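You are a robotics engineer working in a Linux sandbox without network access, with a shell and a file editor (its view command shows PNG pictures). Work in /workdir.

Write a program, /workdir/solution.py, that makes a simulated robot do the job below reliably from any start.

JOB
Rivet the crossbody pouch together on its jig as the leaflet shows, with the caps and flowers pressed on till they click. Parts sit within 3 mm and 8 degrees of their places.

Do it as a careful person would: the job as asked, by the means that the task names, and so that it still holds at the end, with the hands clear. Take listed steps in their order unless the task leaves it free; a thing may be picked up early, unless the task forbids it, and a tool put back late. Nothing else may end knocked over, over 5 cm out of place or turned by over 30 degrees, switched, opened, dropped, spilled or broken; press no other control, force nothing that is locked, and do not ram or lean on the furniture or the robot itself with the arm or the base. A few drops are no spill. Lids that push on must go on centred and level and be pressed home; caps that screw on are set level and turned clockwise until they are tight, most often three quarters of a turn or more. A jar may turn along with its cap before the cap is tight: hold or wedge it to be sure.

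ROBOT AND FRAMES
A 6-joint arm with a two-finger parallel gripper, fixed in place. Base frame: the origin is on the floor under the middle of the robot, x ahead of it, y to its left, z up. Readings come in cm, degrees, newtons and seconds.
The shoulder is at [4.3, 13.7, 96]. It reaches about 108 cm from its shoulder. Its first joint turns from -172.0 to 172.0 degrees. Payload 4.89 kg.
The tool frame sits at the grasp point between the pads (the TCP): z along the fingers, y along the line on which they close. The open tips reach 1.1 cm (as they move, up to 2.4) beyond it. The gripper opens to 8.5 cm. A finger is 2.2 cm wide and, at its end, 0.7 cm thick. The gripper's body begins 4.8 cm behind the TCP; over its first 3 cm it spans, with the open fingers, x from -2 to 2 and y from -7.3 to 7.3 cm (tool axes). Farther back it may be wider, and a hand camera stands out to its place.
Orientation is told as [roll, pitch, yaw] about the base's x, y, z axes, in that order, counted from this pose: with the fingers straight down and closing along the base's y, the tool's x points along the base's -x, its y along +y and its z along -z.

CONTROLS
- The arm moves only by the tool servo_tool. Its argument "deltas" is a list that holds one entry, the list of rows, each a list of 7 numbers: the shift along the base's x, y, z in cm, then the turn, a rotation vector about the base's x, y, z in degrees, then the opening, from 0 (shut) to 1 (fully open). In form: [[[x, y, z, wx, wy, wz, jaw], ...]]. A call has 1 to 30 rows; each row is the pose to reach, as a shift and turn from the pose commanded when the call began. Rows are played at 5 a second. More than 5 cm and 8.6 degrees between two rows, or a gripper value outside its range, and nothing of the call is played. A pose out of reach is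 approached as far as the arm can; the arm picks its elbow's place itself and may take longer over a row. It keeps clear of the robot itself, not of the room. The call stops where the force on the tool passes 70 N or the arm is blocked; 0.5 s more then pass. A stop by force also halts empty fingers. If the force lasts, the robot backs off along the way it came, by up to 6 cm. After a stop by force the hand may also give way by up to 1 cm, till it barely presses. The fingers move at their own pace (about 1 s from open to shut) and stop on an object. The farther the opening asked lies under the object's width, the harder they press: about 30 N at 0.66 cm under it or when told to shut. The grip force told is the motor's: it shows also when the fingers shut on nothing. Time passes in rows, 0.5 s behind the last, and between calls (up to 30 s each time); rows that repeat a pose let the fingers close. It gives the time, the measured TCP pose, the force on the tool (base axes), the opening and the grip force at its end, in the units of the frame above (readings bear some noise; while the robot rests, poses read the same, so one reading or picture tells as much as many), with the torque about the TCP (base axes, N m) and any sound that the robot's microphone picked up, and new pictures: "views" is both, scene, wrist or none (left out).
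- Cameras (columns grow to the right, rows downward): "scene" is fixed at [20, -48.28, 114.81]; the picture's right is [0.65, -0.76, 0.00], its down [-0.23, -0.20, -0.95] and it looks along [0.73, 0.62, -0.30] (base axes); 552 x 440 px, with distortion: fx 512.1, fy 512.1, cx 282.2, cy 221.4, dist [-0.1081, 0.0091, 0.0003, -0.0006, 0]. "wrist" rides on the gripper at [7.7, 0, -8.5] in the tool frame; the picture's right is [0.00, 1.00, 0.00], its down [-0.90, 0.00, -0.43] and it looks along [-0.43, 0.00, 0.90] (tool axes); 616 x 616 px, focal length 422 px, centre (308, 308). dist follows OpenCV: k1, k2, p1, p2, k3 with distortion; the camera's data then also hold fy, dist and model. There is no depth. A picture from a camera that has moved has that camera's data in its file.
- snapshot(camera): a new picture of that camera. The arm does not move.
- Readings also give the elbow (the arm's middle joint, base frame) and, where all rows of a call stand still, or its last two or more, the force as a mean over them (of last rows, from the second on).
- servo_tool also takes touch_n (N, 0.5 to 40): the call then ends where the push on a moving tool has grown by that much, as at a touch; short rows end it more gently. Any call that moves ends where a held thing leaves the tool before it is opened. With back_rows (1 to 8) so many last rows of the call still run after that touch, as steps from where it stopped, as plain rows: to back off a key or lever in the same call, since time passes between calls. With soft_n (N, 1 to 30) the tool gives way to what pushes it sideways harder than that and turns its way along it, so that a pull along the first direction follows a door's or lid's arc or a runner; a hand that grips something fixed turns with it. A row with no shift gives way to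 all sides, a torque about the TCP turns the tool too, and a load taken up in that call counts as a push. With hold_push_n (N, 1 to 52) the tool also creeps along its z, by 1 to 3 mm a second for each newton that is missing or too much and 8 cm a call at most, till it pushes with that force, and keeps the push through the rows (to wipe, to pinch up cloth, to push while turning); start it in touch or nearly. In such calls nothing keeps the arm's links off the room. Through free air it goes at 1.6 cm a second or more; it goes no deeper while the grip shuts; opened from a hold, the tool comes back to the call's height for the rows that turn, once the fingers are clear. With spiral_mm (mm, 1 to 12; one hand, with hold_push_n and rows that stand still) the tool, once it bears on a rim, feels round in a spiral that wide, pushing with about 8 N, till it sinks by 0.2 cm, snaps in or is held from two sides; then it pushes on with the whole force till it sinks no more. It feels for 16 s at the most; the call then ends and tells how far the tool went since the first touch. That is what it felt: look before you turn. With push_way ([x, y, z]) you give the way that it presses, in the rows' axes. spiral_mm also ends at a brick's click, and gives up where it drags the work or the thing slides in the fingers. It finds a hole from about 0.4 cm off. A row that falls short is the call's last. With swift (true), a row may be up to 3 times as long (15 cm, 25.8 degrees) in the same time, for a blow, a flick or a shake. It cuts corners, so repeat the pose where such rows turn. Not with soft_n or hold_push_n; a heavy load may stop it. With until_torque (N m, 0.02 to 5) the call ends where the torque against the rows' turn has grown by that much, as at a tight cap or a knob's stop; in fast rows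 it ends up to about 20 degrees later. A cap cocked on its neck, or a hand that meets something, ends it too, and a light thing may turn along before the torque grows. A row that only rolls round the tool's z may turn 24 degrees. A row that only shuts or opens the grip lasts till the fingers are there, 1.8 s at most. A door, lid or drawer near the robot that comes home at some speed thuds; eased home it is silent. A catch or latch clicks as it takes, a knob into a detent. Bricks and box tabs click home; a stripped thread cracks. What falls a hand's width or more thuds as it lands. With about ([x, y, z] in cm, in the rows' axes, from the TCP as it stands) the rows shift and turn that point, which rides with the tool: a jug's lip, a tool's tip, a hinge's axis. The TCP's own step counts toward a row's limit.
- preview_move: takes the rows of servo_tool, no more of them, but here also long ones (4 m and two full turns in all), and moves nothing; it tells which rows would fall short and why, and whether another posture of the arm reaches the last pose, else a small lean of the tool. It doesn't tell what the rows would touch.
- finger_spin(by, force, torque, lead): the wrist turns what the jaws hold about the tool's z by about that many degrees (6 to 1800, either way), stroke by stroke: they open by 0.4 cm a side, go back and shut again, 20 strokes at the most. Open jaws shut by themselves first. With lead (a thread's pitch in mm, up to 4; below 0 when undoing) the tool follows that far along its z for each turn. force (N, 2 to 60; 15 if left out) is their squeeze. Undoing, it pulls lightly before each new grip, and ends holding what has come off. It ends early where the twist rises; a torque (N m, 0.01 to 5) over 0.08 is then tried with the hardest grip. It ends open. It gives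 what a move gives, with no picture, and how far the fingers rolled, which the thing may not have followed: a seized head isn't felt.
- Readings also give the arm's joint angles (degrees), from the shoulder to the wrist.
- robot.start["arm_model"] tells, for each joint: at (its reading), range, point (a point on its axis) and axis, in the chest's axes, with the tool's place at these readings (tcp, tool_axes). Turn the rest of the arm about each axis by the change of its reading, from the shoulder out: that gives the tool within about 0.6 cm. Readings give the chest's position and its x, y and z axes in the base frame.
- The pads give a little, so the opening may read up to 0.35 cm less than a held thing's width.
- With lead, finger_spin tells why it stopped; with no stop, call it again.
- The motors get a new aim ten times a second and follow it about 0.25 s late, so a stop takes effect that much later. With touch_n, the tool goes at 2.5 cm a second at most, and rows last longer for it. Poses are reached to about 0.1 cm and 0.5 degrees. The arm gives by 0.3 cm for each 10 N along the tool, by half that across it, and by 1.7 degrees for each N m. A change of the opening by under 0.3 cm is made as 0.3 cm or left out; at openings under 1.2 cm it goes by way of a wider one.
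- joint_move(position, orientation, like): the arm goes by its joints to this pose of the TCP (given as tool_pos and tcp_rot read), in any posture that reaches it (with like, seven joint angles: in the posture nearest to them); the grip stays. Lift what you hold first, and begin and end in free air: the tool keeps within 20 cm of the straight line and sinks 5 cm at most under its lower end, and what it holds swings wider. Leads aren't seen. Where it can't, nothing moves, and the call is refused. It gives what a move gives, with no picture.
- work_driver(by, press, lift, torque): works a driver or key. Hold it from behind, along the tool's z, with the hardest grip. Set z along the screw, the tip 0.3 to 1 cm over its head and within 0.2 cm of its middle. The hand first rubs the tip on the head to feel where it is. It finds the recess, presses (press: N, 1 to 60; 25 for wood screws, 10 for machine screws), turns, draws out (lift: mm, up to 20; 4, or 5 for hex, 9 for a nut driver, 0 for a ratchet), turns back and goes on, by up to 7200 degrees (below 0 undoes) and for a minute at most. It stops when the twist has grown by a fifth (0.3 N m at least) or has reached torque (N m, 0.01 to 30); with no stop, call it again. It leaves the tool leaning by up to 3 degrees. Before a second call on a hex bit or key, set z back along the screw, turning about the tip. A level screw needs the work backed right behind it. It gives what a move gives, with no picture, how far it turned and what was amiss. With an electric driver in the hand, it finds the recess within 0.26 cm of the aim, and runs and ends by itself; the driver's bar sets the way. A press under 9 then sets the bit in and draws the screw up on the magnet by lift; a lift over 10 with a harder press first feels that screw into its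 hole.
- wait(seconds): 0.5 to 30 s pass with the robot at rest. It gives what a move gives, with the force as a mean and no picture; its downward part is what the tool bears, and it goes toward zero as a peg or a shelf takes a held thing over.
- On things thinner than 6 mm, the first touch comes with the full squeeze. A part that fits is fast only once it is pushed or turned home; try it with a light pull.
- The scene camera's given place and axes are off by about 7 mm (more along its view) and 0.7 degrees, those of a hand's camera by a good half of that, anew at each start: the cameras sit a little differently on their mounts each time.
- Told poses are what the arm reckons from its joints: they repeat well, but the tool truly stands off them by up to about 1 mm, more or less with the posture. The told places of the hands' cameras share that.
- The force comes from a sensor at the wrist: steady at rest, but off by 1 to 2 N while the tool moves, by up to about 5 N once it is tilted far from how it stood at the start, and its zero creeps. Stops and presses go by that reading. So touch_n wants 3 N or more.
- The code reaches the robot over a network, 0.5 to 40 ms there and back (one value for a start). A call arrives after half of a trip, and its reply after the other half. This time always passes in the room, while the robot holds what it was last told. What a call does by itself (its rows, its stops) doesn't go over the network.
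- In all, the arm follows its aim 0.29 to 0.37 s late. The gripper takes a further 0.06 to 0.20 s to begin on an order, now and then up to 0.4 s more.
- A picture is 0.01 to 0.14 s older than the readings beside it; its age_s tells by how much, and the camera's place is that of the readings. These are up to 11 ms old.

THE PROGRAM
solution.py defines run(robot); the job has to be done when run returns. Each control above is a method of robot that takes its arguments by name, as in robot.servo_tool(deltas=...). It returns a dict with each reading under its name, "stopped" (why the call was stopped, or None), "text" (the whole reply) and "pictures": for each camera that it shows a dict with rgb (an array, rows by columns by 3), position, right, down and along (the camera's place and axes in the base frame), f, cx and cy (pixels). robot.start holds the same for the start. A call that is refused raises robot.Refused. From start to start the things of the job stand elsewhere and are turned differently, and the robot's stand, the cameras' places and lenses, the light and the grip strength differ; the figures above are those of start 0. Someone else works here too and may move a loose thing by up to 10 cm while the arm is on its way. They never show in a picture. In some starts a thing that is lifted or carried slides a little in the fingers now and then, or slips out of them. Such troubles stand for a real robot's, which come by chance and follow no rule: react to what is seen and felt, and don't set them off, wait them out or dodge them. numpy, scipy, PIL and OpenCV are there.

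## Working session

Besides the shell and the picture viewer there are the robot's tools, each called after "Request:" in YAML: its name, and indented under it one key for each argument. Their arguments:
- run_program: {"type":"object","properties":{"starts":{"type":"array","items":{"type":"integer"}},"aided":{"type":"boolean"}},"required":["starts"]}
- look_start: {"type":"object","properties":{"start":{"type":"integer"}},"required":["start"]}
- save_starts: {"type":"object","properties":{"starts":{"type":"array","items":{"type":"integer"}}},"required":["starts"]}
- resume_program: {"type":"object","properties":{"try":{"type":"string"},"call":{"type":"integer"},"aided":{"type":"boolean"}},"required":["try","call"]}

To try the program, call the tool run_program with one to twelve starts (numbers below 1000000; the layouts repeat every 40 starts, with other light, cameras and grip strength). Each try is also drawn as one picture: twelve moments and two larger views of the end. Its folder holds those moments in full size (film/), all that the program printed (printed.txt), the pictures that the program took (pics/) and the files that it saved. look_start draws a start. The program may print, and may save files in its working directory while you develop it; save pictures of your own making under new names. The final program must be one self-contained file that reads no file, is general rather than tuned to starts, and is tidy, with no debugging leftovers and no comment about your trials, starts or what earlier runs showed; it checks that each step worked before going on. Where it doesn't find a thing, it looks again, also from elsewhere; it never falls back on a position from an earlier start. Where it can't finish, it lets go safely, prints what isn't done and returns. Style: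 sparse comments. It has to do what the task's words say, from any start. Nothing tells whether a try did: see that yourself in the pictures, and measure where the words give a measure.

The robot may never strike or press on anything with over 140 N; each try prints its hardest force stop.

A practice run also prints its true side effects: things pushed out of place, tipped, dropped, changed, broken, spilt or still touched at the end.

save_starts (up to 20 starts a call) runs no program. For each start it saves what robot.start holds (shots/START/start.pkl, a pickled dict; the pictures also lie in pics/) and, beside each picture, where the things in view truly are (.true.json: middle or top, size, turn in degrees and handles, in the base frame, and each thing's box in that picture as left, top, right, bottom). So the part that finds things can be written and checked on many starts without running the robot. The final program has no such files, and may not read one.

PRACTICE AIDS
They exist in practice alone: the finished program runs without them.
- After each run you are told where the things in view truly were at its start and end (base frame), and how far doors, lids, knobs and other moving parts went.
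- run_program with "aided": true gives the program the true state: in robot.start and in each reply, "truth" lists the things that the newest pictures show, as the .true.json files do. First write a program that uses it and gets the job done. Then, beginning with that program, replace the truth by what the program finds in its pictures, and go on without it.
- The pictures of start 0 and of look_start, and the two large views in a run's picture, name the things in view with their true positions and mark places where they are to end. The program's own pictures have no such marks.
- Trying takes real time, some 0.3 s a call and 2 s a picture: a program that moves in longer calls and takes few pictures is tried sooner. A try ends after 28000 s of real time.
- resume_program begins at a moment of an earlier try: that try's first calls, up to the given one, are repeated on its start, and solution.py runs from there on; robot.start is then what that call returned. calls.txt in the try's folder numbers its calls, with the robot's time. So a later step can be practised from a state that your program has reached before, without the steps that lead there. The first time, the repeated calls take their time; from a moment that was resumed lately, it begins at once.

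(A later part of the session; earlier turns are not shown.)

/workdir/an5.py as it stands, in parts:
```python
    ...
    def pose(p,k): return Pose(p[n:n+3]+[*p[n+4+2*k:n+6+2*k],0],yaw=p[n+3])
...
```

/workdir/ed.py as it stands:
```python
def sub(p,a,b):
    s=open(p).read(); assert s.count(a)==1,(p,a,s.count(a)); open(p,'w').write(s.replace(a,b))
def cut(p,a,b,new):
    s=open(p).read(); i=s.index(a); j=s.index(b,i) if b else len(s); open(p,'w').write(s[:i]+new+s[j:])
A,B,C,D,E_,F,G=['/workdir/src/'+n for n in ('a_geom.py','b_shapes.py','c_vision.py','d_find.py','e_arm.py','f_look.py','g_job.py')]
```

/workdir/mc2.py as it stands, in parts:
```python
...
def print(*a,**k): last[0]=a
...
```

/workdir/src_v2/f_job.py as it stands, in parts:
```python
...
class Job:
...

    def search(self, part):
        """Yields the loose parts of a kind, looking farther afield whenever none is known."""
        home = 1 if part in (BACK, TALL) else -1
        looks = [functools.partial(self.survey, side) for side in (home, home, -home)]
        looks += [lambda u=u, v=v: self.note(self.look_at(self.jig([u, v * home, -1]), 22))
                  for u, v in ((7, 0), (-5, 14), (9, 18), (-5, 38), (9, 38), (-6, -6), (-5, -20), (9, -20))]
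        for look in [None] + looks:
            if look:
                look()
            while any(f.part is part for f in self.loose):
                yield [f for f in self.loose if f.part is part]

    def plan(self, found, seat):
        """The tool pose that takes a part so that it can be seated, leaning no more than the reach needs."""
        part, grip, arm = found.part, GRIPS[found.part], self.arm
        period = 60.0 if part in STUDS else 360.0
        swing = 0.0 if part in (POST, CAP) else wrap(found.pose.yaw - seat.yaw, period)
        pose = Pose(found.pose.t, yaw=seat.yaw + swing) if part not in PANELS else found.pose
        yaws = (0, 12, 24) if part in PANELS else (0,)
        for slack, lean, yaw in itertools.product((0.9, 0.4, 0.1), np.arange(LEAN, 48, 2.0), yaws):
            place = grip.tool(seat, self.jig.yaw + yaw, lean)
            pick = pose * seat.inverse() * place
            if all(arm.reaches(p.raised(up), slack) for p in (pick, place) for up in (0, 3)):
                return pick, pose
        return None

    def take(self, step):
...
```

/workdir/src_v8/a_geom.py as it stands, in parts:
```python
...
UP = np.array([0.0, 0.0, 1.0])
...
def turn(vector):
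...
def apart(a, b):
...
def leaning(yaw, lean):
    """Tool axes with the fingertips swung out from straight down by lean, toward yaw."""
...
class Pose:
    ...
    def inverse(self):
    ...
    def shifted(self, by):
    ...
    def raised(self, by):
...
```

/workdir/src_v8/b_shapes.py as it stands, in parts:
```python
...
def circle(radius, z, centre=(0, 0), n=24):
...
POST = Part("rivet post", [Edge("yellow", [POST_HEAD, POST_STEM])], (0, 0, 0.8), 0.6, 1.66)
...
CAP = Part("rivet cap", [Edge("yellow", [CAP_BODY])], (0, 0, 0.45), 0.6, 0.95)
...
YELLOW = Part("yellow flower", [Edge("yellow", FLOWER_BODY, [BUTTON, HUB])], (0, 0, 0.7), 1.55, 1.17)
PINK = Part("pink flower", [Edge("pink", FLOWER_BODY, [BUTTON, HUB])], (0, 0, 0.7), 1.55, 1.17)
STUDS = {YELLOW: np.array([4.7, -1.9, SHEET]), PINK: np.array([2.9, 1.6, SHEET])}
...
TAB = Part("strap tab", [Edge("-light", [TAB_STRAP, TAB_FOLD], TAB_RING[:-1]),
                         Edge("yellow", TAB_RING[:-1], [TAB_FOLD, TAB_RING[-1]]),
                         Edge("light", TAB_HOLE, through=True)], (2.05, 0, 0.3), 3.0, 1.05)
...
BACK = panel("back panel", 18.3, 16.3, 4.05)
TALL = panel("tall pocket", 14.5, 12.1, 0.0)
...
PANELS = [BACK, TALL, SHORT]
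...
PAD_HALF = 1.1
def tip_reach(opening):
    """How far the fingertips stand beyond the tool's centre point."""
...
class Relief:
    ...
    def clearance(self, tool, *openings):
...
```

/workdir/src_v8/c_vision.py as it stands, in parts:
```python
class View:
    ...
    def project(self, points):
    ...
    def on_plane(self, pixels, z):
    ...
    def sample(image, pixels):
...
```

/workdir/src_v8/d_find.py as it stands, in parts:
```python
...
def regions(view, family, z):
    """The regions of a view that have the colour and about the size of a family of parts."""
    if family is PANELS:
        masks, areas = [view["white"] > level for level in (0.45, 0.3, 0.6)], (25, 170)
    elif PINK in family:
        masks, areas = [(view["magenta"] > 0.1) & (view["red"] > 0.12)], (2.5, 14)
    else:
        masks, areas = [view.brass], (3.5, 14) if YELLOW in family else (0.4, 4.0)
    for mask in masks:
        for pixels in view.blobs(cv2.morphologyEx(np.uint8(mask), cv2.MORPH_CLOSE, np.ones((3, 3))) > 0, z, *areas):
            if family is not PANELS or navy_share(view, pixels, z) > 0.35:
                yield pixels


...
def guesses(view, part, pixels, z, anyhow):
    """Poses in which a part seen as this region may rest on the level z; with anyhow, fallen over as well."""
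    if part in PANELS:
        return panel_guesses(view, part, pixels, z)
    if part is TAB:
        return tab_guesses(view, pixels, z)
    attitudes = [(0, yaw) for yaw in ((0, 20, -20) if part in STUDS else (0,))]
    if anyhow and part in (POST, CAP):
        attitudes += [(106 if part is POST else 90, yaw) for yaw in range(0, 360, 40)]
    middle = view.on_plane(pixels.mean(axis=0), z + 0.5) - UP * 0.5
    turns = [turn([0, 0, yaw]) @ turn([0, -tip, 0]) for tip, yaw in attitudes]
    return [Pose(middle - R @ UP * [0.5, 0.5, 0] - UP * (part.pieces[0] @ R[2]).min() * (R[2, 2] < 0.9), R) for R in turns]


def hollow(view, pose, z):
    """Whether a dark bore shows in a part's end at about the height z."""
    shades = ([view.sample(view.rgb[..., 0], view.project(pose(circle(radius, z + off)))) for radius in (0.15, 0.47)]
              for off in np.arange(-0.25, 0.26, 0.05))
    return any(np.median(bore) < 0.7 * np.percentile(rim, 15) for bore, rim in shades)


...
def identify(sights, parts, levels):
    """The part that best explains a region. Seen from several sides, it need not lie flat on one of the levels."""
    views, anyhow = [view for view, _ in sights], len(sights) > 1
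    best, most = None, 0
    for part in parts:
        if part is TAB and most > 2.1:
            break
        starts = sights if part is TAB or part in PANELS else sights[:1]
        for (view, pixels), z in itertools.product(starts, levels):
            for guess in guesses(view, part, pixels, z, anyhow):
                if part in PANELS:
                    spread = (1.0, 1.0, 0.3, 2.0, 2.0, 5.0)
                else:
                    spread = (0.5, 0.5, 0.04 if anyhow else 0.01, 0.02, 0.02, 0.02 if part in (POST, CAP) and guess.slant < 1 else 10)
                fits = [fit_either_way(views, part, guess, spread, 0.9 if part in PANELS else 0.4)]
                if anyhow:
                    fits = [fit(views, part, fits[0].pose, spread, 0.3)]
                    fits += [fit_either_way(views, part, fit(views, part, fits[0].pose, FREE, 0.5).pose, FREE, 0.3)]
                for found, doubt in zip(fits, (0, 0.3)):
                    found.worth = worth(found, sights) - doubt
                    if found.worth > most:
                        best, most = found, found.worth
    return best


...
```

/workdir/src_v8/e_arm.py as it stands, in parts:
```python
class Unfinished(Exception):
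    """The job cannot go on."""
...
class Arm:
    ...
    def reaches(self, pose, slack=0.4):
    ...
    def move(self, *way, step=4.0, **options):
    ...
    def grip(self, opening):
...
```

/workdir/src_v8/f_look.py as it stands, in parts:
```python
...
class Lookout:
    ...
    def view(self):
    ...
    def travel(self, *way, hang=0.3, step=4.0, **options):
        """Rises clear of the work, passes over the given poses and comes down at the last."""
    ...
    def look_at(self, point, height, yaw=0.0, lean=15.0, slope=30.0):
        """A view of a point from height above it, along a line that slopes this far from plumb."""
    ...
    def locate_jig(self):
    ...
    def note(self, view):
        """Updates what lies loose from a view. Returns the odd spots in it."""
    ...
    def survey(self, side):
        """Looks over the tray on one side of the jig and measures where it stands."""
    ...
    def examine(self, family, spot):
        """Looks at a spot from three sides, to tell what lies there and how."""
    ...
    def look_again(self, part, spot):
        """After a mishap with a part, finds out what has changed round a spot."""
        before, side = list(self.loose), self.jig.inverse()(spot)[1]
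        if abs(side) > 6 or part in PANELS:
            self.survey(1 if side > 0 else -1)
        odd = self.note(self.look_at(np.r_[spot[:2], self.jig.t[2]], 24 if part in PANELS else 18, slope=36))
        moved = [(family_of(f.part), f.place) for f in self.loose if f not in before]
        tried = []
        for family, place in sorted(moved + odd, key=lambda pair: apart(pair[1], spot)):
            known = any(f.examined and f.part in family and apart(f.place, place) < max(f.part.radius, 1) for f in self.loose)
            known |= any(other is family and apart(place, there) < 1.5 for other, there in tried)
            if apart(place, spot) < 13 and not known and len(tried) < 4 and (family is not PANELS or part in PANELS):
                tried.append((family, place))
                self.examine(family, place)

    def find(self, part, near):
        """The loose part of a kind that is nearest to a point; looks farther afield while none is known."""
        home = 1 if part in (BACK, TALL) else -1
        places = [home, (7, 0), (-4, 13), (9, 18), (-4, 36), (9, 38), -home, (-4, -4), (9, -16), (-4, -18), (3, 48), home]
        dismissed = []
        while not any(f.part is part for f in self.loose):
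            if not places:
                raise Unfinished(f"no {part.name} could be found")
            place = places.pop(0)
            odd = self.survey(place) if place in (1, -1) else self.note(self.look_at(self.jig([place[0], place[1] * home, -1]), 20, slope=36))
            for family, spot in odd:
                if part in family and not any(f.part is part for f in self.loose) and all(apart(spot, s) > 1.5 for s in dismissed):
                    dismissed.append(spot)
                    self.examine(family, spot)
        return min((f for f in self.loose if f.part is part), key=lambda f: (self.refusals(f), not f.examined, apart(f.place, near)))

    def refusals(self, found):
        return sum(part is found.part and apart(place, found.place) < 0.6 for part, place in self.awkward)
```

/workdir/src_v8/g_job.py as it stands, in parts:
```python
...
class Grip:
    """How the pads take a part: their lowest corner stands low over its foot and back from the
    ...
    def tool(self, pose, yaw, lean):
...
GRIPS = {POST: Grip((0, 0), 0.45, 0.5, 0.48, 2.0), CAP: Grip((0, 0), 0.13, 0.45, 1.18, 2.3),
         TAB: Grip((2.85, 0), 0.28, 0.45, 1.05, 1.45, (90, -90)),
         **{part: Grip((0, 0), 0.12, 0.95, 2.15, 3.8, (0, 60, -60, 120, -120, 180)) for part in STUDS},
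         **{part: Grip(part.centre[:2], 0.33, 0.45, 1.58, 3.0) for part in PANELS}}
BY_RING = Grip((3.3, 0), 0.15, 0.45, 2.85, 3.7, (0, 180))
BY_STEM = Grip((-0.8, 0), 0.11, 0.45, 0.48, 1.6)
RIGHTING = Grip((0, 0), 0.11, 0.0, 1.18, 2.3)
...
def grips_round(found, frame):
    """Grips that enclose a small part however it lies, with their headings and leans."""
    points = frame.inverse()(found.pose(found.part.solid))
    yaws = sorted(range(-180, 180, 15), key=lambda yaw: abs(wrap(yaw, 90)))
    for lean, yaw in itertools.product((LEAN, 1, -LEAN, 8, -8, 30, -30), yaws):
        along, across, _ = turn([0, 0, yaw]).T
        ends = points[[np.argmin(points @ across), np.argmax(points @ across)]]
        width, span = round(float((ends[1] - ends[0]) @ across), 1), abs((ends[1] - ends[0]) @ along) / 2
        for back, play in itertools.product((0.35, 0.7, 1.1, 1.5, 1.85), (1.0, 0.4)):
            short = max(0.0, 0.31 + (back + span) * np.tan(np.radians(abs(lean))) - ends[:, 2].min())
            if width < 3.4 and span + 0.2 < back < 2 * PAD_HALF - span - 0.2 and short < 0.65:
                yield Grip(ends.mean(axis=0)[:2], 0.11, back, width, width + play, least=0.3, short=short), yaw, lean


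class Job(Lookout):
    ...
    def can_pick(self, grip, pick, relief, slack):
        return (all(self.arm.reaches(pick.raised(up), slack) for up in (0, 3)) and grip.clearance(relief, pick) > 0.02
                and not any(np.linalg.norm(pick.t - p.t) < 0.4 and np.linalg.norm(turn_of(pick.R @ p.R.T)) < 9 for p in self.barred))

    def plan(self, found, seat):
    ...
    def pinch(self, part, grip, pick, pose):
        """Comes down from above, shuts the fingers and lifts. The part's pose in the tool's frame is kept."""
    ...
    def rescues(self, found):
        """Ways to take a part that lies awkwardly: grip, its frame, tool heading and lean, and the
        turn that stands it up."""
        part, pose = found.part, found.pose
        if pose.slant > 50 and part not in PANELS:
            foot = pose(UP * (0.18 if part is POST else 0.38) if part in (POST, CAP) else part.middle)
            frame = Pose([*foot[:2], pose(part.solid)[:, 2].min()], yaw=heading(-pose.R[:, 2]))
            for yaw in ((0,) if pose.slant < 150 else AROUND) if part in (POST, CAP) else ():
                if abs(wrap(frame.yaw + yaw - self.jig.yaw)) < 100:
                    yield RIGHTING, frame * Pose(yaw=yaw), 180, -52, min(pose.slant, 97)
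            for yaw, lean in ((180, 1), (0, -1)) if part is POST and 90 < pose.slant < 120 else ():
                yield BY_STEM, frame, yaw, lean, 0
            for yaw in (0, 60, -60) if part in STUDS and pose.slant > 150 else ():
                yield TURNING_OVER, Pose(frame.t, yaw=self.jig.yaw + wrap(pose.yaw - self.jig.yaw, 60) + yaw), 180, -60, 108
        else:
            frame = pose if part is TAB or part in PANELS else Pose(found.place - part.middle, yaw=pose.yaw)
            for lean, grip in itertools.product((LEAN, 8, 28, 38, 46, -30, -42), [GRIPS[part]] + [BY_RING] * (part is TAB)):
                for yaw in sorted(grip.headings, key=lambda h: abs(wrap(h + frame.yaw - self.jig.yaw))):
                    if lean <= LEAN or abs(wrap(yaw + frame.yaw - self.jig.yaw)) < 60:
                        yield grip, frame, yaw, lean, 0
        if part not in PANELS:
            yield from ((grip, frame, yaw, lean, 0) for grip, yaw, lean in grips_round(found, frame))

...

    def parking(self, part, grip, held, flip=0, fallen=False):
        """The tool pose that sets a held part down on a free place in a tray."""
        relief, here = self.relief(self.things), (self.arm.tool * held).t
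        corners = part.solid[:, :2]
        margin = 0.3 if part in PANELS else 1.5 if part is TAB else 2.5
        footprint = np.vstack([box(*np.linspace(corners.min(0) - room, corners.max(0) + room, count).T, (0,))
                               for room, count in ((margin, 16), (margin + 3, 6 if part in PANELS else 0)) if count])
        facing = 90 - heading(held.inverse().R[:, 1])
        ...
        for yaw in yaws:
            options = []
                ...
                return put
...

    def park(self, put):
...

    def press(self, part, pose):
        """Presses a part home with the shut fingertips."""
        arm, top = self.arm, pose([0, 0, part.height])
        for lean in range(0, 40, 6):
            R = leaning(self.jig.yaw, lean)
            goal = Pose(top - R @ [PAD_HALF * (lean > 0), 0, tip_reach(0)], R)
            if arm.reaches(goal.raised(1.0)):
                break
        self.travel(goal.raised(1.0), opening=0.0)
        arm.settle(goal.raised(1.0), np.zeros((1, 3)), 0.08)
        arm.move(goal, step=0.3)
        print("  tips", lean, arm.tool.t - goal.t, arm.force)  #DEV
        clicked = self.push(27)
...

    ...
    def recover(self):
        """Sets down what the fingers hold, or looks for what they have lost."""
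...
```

```bash
cd /workdir && python - <<'E'
from ed import *
sub(D,"view.sample(view.rgb[..., 0], view.project(pose(circle(radius, z + off))))","view.sample(view.rgb[..., 1], view.project(pose(circle(radius, z + off))))")
sub(D,"(2.5, 14)\n","(2.0, 14)\n")
sub(D,"(3.5, 14) if YELLOW","(2.0, 14) if YELLOW")
cut(D,"    attitudes = [(0, yaw) for yaw in","def hollow(",'''    tips, spins = {POST: (106,), CAP: (90, 138)}.get(part, (40, 75)), (0, 20, -20) if part in STUDS else (0,)
    attitudes = [(0, 0), *itertools.product(tips, range(0, 360, 40))] if anyhow else [(0, 0)]
    turns = [turn([0, 0, yaw]) @ turn([0, -tip, 0]) @ turn([0, 0, spin]) for tip, yaw in attitudes for spin in spins]
    middle = view.on_plane(pixels.mean(axis=0), z + 0.5) - UP * 0.5
    return [Pose(middle - R @ UP * [0.5, 0.5, 0] - UP * (part.solid @ R[2]).min(), R) for R in turns]


''')
sub(D,'''            for guess in guesses(view, part, pixels, z, anyhow):
''','''            for guess in guesses(view, part, pixels, z, anyhow):
                if anyhow and most > 2.6:
                    return best
''')
cut(F,"    def find(self, part, near):","    def refusals(",'''    def search(self, part):
        """Looks farther and farther afield until a loose part of this kind is known."""
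        home = 1 if part in (BACK, TALL) else -1
        dismissed = []
        for place in (home, (7, 0), (-4, 13), (9, 18), (-4, 36), (9, 38), -home, (-4, -4), (9, -16), (-4, -18), (3, 48)):
            if self.known(part):
                break
            odd = self.survey(place) if place in (1, -1) else self.note(self.look_at(self.jig([place[0], place[1] * home, -1]), 20, slope=36))
            for family, spot in odd:
                if part in family and not self.known(part) and all(apart(spot, s) > 1.5 for s in dismissed):
                    dismissed.append(spot)
                    self.examine(family, spot)
        return self.known(part)

    def known(self, part):
        return [f for f in self.loose if f.part is part]

    def find(self, part, near):
        """The loose part of a kind that is nearest to a point."""
        if not self.search(part):
            self.loose = []
            if not self.search(part):
                raise Unfinished(f"no {part.name} could be found")
        return min(self.known(part), key=lambda f: (self.refusals(f), not f.examined, apart(f.place, near)))

''')
sub(F,'''            known = any(f.examined''','''            seen = any(f.examined''')
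sub(F,'''            known |= any(other''','''            seen |= any(other''')
sub(F,"and not known and len(tried)","and not seen and len(tried)")
sub(G,"BY_STEM =","BY_BUTTON = Grip((0, 0), 0.86, 0.2, 1.16, 2.0)\nBY_STEM =")
sub(G,"frame = pose if part is TAB or part in PANELS else Pose(found.place - part.middle, yaw=pose.yaw)","frame = Pose(found.place - part.middle, yaw=pose.yaw) if part in (POST, CAP) else pose")
sub(G,"[GRIPS[part]] + [BY_RING] * (part is TAB))","[GRIPS[part]] + [BY_RING] * (part is TAB) + [BY_BUTTON] * (part in STUDS))")
sub(G,'''        along, across, _ = turn([0, 0, yaw]).T
''','''        along, across, _ = turn([0, 0, yaw]).T
        if found.part in STUDS and 0.25 < abs(frame.R @ across @ found.pose.R[:, 2]) < 0.85:
            continue  # pinched aslant, a flower tips up
''')
sub(G,'''and grip.clearance(relief, pick) > 0.02
''','''and grip.clearance(relief, pick) > 0.02
                and (pick * self.mount).t[2] > self.jig.t[2] + 1
''')
E
cat > x8.py <<'E'

# practice only: carry the flowers by their buttons
def _w(self):
    self.locate_jig()
    for part, lean in ((YELLOW, 18), (PINK, 18), (YELLOW, 1), (PINK, 8), (YELLOW, -30), (PINK, 28)):
        f = self.find(part, self.jig.t); self.loose.remove(f)
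        pick = BY_BUTTON.tool(f.pose, self.jig.yaw - f.pose.yaw, lean)
        self.travel(pick.raised(3), opening=2.0)
        try:
            self.pinch(part, BY_BUTTON, pick, f.pose)
            self.park(self.parking(part, BY_BUTTON, pick.inverse() * f.pose))
        except Trouble as e:
            print("TROUBLE", e); self.recover()
Job.work = _w
E
python build.py x8.py; python exall.py 041_start13[67] 041_start140 041_start142 2>&1 | grep -E "flower|v1[3-5]" | cut -c1-150
```

```text
start136/  v123 yellow flower [ 11.13 -19.36 -0.38] [('yellow flower', ([ 10.41, -18.87, 0.25]), 17, -61, 2.14)] 19.0s
start136/  v128 yellow flower [ 10.34 -19.88 -0.38] [('yellow flower', ([ 10.12, -19.58, -0.26]), 39, 54, 2.38)] 19.1s
start136/  v131 pink flower [ 11.28 -17.96 -0.38] [('pink flower', ([ 10.96, -18.29, -0.6 ]), 23, 60, 2.35)] 19.5s
start136/  v136 post [ 10.24 -20.62 -0.38] [] 0.1s
start136/  v142 yellow flower [13.01 12.14 -0.88] [] 0.1s
start137/  v14 post [ -0.99 -12.33 -0.88] [('post', ([ -0.88, -12.99, -0.79]), 106, 89, 2.46)] 4.3s
start137/  v137 pink flower [ 6.74 -0.62 1.19] [('pink flower', ([ 5.82, -0.67, 1.63]), 31, 35, 2.47)] 13.5s
start137/  v141 pink flower [ 6.17 -0.25 1.19] [('pink flower', ([ 5.57, -0.65, 1.46]), 41, 15, 2.32)] 14.1s
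start137/  v146 pink flower [ 6.18 -0.28 1.19] [('pink flower', ([ 5.55, -0.64, 1.47]), 41, -35, 2.43)] 12.1s
start140/  v14 post [ -2.09 -14.92 -0.08] [('post', ([ -2.03, -14.88, -0.9 ]), 0, 0, 2.6)] 0.2s
start140/  v139 yellow flower [ 10. -15.38 -0.18] [('yellow flower', ([ 9.79, -15.5 , -0.66]), 16, 1, 2.17)] 39.8s
start140/  v142 pink flower [ 9.69 -17.74 -0.18] [('pink flower', ([ 9.68, -17.73, -0.89]), 0, 0, 2.75)] 0.4s
start140/  v147 yellow flower [ 9.95 -15.42 -0.18] [('yellow flower', ([ 9.78, -15.5 , -0.64]), 16, 1, 2.17)] 38.4s
start140/  v152 yellow flower [ 9.97 -15.39 -0.18] [('yellow flower', ([ 9.81, -15.51, -0.65]), 16, 1, 1.95)] 36.2s
start140/  v157 yellow flower [ 9.94 -15.41 -0.18] [('yellow flower', ([ 9.79, -15.52, -0.66]), 16, -120, 2.16)] 35.7s
start142/  v133 post [ -5.32 -22.32 -0.43] [('cap', ([ -5.8 , -22.28, -0.33]), 90, 147, 2.57)] 2.7s
start142/  v138 post [ -4.55 -22.35 -0.43] [('cap', ([ -4.46, -22.71, -0.33]), 90, -66, 2.6)] 2.9s
start142/  v143 post [ -7.47 -23.86 -0.38] [('cap', ([ -7.51, -23.87, 0.09]), 180, 0, 2.49)] 2.5s
start142/  v148 post [ -4.41 -25.54 -0.38] [('cap', ([ -4.44, -25.56, 0.09]), 180, 0, 2.46)] 2.1s
start142/  v153 post [ -5.57 -27.14 -0.43] [('cap', ([ -6.04, -27.1 , -0.34]), 90, 52, 2.58)] 3.1s
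start142/  v158 post [ -4.81 -27.96 -0.43] [('cap', ([ -4.69, -28.32, -0.33]), 90, -64, 2.69)] 0.6s
start142/  v175 pink flower [ 6.56 -3.69 1.19] [('pink flower', ([ 5.96, -3.29, 1.4 ]), 37, -135, 2.17)] 21.1s
start142/  v179 pink flower [ 6.41 -3.53 1.39] [('pink flower', ([ 6.21, -3.47, 1.01]), 16, 179, 2.18)] 21.3s
start142/  v184 pink flower [ -3.19 -20.12 -0.18] [('pink flower', ([ -3.2 , -20.12, -0.88]), 0, -5, 2.75)] 0.5s
```

Request:
run_program:
  starts: [137]

```text
start 137: the program ran to its end; ended at 202 s after 67 calls; force stops 0; side effects: none; picture: runs/042_start137/film.png
truly, at the start (base frame, cm): rivet post middle [70.2, 4.3, 76.3], turned -90.0 degrees; rivet post middle [70.2, 0.1, 76.3], turned -90.0 degrees; rivet post middle [70.2, -4.1, 76.3], turned -90.0 degrees; rivet post middle [74.4, 4.3, 76.3], turned -90.0 degrees; rivet post middle [74.4, 0.1, 76.3], turned -90.0 degrees; rivet post middle [74.4, -4.1, 76.3], turned -90.0 degrees; back panel middle [78.0, 56.5, 76.2], turned -89.0 degrees; tall pocket middle [77.7, 42.4, 76.2], turned -89.0 degrees; short pocket middle [81.9, -15.0, 76.2], turned -90.0 degrees; strap tab middle [71.2, -11.1, 76.0], turned -90.0 degrees; strap tab middle [71.2, -18.1, 76.0], turned -90.0 degrees; rivet cap middle [78.6, 4.3, 76.0], turned -90.0 degrees; rivet cap middle [78.6, 0.1, 76.0], turned -90.0 degrees; rivet cap middle [78.6, -4.1, 76.0], turned -90.0 degrees; rivet cap middle [82.8, 4.3, 76.0], turned -90.0 degrees; rivet cap middle [82.8, 0.1, 76.0], turned -90.0 degrees
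truly, at the end (base frame, cm): rivet post middle [70.4, 4.3, 76.3], turned -90.0 degrees; rivet post middle [70.4, 0.1, 76.3], turned -90.0 degrees; rivet post middle [70.4, -4.1, 76.3], turned -90.0 degrees; rivet post middle [74.6, 4.3, 76.3], turned -90.0 degrees; rivet post middle [74.6, 0.1, 76.3], turned -90.0 degrees; rivet post middle [74.5, -4.1, 76.3], turned -90.0 degrees; back panel middle [78.0, 56.5, 76.2], turned -89.0 degrees; tall pocket middle [77.7, 42.4, 76.2], turned -89.0 degrees; short pocket middle [82.0, -15.0, 76.2], turned -90.0 degrees; strap tab middle [71.4, -11.1, 76.0], turned -90.0 degrees; strap tab middle [71.3, -18.1, 76.0], turned -90.0 degrees; rivet cap middle [78.8, 4.3, 76.0], turned -90.0 degrees; rivet cap middle [78.8, 0.1, 76.0], turned -90.0 degrees; rivet cap middle [78.7, -4.1, 76.0], turned -90.0 degrees; rivet cap middle [82.9, 4.3, 76.0], turned -90.0 degrees; rivet cap middle [83.0, 0.1, 76.0], turned -90.0 degrees
Done: the pouch is riveted together.
```

```bash
cd /workdir && grep -E "^(grip|TROUBLE|EXAM|   !)" runs/042_start137/log.txt | cut -c1-170; grep -n "^grip" -B3 runs/042_start137/log.txt | grep -o "v[0-9]*" | tr '\n' ' '
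```

```text
grip yellow flower 0.0 28.2 [0.01 0.03 0.12] [-1.3  -0.45  2.21] 80.2
TROUBLE the fingers missed the yellow flower
EXAMINED v13 yellow flower [ 11.63 -23.84  -0.18] [('yellow flower', array([ 11.56, -23.77,  -0.93]), 0, 2, 2.63)]
grip pink flower 0.0 29.0 [-0.01 -0.02  0.15] [-1.48 -1.06  2.98] 80.0
TROUBLE the fingers missed the pink flower
EXAMINED v18 pink flower [ 11.58 -18.15  -0.18] [('pink flower', array([ 11.43, -18.07,  -0.93]), 0, 0, 2.71)]
grip yellow flower 0.0 28.8 [0.   0.   0.15] [-0.95 -0.41  3.35] 60.9
TROUBLE the fingers missed the yellow flower
EXAMINED v23 yellow flower [ 11.8  -23.91  -0.18] [('yellow flower', array([ 11.64, -23.81,  -0.92]), 0, 4, 2.56)]
grip pink flower 0.0 28.7 [-0.05 -0.05  0.16] [-0.35 -0.75  3.19] 70.0
TROUBLE the fingers missed the pink flower
EXAMINED v28 pink flower [ 11.7  -18.24  -0.18] [('pink flower', array([ 11.59, -18.18,  -0.93]), 0, 0, 2.71)]
grip yellow flower 0.0 30.7 [-2.6   0.47 -0.  ] [ 0.09 -0.76  1.57] 8.1
TROUBLE the fingers missed the yellow flower
EXAMINED v33 yellow flower [ 11.66 -23.92  -0.18] [('yellow flower', array([ 11.65, -23.82,  -0.91]), 0, 4, 2.6)]
grip pink flower 0.0 28.9 [-0.04  0.03  0.13] [-1.12 -0.03  2.31] 87.8
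TROUBLE the fingers missed the pink flower
EXAMINED v38 pink flower [ 12.1  -18.13  -0.18] [('pink flower', array([ 12.  , -18.02,  -0.93]), 0, -1, 2.69)]
v8 v9 v10 v13 v14 v15 v18 v19 v20 v23 v24 v25 v28 v29 v30 v33 
```

```bash
cd /workdir && python - <<'E'
from ed import *
sub(G,"BY_BUTTON = Grip((0, 0), 0.86, 0.2, 1.16, 2.0)\n","")
sub(G," + [BY_BUTTON] * (part in STUDS))",")")
sub(G,'''    def press(self, part, pose):
        """Presses a part home with the shut fingertips."""
        arm, top = self.arm, pose([0, 0, part.height])
        for lean in range(0, 40, 6):
            R = leaning(self.jig.yaw, lean)
            goal = Pose(top - R @ [PAD_HALF * (lean > 0), 0, tip_reach(0)], R)
            if arm.reaches(goal.raised(1.0)):
                break
''','''    def tips_on(self, point):
        """The tool pose that sets the shut fingertips on a point, as upright as the reach allows."""
        for lean in range(0, 40, 6):
            R = leaning(self.jig.yaw, lean)
            tool = Pose(point - R @ [PAD_HALF * (lean > 0), 0, tip_reach(0)], R)
            if self.arm.reaches(tool.raised(1.0)):
                break
        return tool

    def press(self, part, pose):
        """Presses a part home with the shut fingertips."""
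        arm, goal = self.arm, self.tips_on(pose([0, 0, part.height]))
''')
sub(G,'''print("  tips", lean, arm''','''print("  tips", arm''')
sub(G,'''    def parking(self''','''    def drag(self, found):
        """Draws a hemmed-in part toward open ground with a light touch of the shut fingertips."""
        relief = self.relief(self.things)
        shift = min(circle(2.5, 0, n=12), key=lambda shift: relief(found.place + shift + circle(1.2, 0) * [[[1]], [[2]]]).mean())
        tool = self.tips_on(np.r_[found.place[:2], found.pose(found.part.solid)[:, 2].max()])
        self.travel(tool.raised(1.0), opening=0.0)
        self.arm.move(tool.raised(-0.6), step=0.15, touch_n=3)
        print("DRAG", shift, self.arm.tool.t - tool.t, self.arm.force)  #DEV
        self.arm.move(self.arm.aim.shifted(shift - UP * 0.15), step=0.3, touch_n=12)
        print("  dragged", self.arm.tool.t - tool.t, self.arm.force)  #DEV
        self.arm.move(self.arm.aim.raised(2.5), step=0.8)

    def parking(self''')
E
cat > x8.py <<'E'

def _w(self):
    self.locate_jig()
    for part in (YELLOW, PINK, YELLOW, CAP, POST, TAB):
        f = self.find(part, self.jig.t); self.loose.remove(f); print("WAS", part.name, self.jig.inverse()(f.place))
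        self.drag(f); self.look_again(part, f.place)
    raise Unfinished("experiment")
Job.work = _w
E
python build.py x8.py
```

```text
(no output)
```

Request:
run_program:
  starts: [140]

```text
start 140: the program ran to its end; ended at 235 s after 62 calls; force stops 0; side effects: none; picture: runs/043_start140/film.png
truly, at the start (base frame, cm): rivet post middle [78.7, 4.8, 76.3], turned -89.0 degrees; rivet post middle [78.8, 0.6, 76.3], turned -89.0 degrees; rivet post middle [78.8, -3.6, 76.3], turned -89.0 degrees; rivet post middle [82.9, 4.8, 76.3], turned -89.0 degrees; rivet post middle [83.0, 0.6, 76.3], turned -89.0 degrees; rivet post middle [83.0, -3.6, 76.3], turned -89.0 degrees; back panel middle [86.4, 59.5, 76.2], turned -86.0 degrees; tall pocket middle [87.0, 45.5, 76.2], turned -86.0 degrees; short pocket middle [90.7, -14.4, 76.2], turned -89.0 degrees; strap tab middle [79.9, -10.6, 76.0], turned -89.0 degrees; strap tab middle [80.0, -17.6, 76.0], turned -89.0 degrees; rivet cap middle [87.1, 4.9, 76.0], turned -89.0 degrees; rivet cap middle [87.2, 0.7, 76.0], turned -89.0 degrees; rivet cap middle [87.2, -3.5, 76.0], turned -89.0 degrees; rivet cap middle [91.3, 4.9, 76.0], turned -89.0 degrees; rivet cap middle [91.4, 0.7, 76.0], turned -89.0 degrees
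truly, at the end (base frame, cm): rivet post middle [78.9, -3.6, 76.3], turned -89.0 degrees; rivet post middle [83.0, 0.6, 76.3], turned -89.0 degrees; rivet post middle [83.1, -3.6, 76.3], turned -89.0 degrees; back panel middle [86.4, 59.5, 76.2], turned -86.0 degrees; tall pocket middle [87.0, 45.5, 76.2], turned -86.0 degrees; short pocket middle [90.7, -14.4, 76.2], turned -89.0 degrees; strap tab middle [80.4, -10.7, 76.0], turned -91.0 degrees; strap tab middle [80.0, -17.6, 76.0], turned -89.0 degrees; rivet cap middle [87.3, -3.5, 76.0], turned -89.0 degrees; rivet cap middle [91.5, -3.5, 76.0], turned -89.0 degrees; rivet tray middle [86.7, -6.9, 75.6], turned -89.0 degrees; pressing board middle [113.5, -14.5, 75.6], turned -90.0 degrees; rivet jig middle [94.0, 21.5, 76.1], turned -90.0 degrees; dotted cotton piece middle [116.1, -16.5, 76.3], its own corners [[107.9, -7.2, 76.2], [107.7, -24.6, 76.6], [123.2, -25.3, 76.3], [123.5, -7.9, 76.2]], 100% lying open
Not done: post 1, post 2, post 3, post 4, post 5, post 6, back panel, tall pocket, short pocket, left tab, right tab, cap 1, cap 2, cap 3, cap 4, cap 5, cap 6, yellow flower, pink flower (experiment).
```

```bash
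cd /workdir && grep -E "^(WAS|DRAG|  dragged|TROUBLE|EXAM|   !)" runs/043_start140/log.txt | grep -v "   !" | sed 's/  */ /g' | cut -c1-140
```

```text
WAS yellow flower [ 10.02 -23.4 -0.18]
DRAG [2.5 0. 0. ] [ 0.02 -0.02 0.07] [-0.9 -0.2 0.5]
 dragged [ 2.45 -0. -0.07] [-0.4 -0.1 -0.2]
EXAMINED v13 yellow flower [ 10.12 -23.38 -0.18] [('yellow flower', array([ 10.1 , -23.28, -0.9 ]), 0, 0, 2.57)]
WAS pink flower [ 9.99 -17.4 -0.18]
DRAG [2.5 0. 0. ] [ 0.02 -0.02 0.02] [-0.5 -0.4 1.5]
 dragged [ 2.5 0.01 -0.19] [-0.5 -0.4 0.7]
EXAMINED v18 pink flower [ 10.49 -17.4 -0.18] [('pink flower', array([ 10.43, -17.28, -0.86]), 0, 0, 2.61)]
WAS yellow flower [ 10.1 -23.28 -0.2 ]
DRAG [2.5 0. 0. ] [ 0.02 -0.04 0.07] [ 0.5 -0.8 1. ]
 dragged [ 2.5 -0.01 -0.11] [ 0. -0.3 0. ]
EXAMINED v23 yellow flower [ 10.55 -23.4 -0.18] [('yellow flower', array([ 10.54, -23.29, -0.9 ]), 0, 0, 2.53)]
WAS rivet cap [ 2.1 -16.68 -0.43]
DRAG [-2.17 -1.25 0. ] [-0.01 0.03 -0.01] [-0.2 -0.2 0.7]
 dragged [-2.16 -1.23 -0.02] [1. 0.3 3. ]
EXAMINED v28 rivet post [ 1.01 -17.37 -0.43] [('rivet cap', array([ 0.87, -17.36, -0.89]), 0, 0, 2.68)]
WAS rivet post [ -2.14 -16.76 -0.08]
DRAG [-0. -2.5 0. ] [-0. -0.02 -0. ] [-0.4 -0.5 0.9]
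 dragged [ 0.02 -2.5 -0.19] [0. 0.1 0.3]
EXAMINED v33 rivet post [ -1.77 -18.12 -0.38] [('rivet post', array([ -1.67, -17.46, -0.24]), 106, -92, 2.38)]
WAS strap tab [ -5.15 -32.14 -0.58]
DRAG [2.5 0. 0. ] [ 0.03 -0.04 0.01] [-0.5 -0.7 1. ]
 dragged [ 2.48 0.01 -0.1 ] [-0.8 -0.2 -0.2]
EXAMINED v38 rivet post [ -4.71 -32.26 -0.58] [('strap tab', array([ -4.6 , -30.21, -0.9 ]), 0, -91, 2.66)]
```

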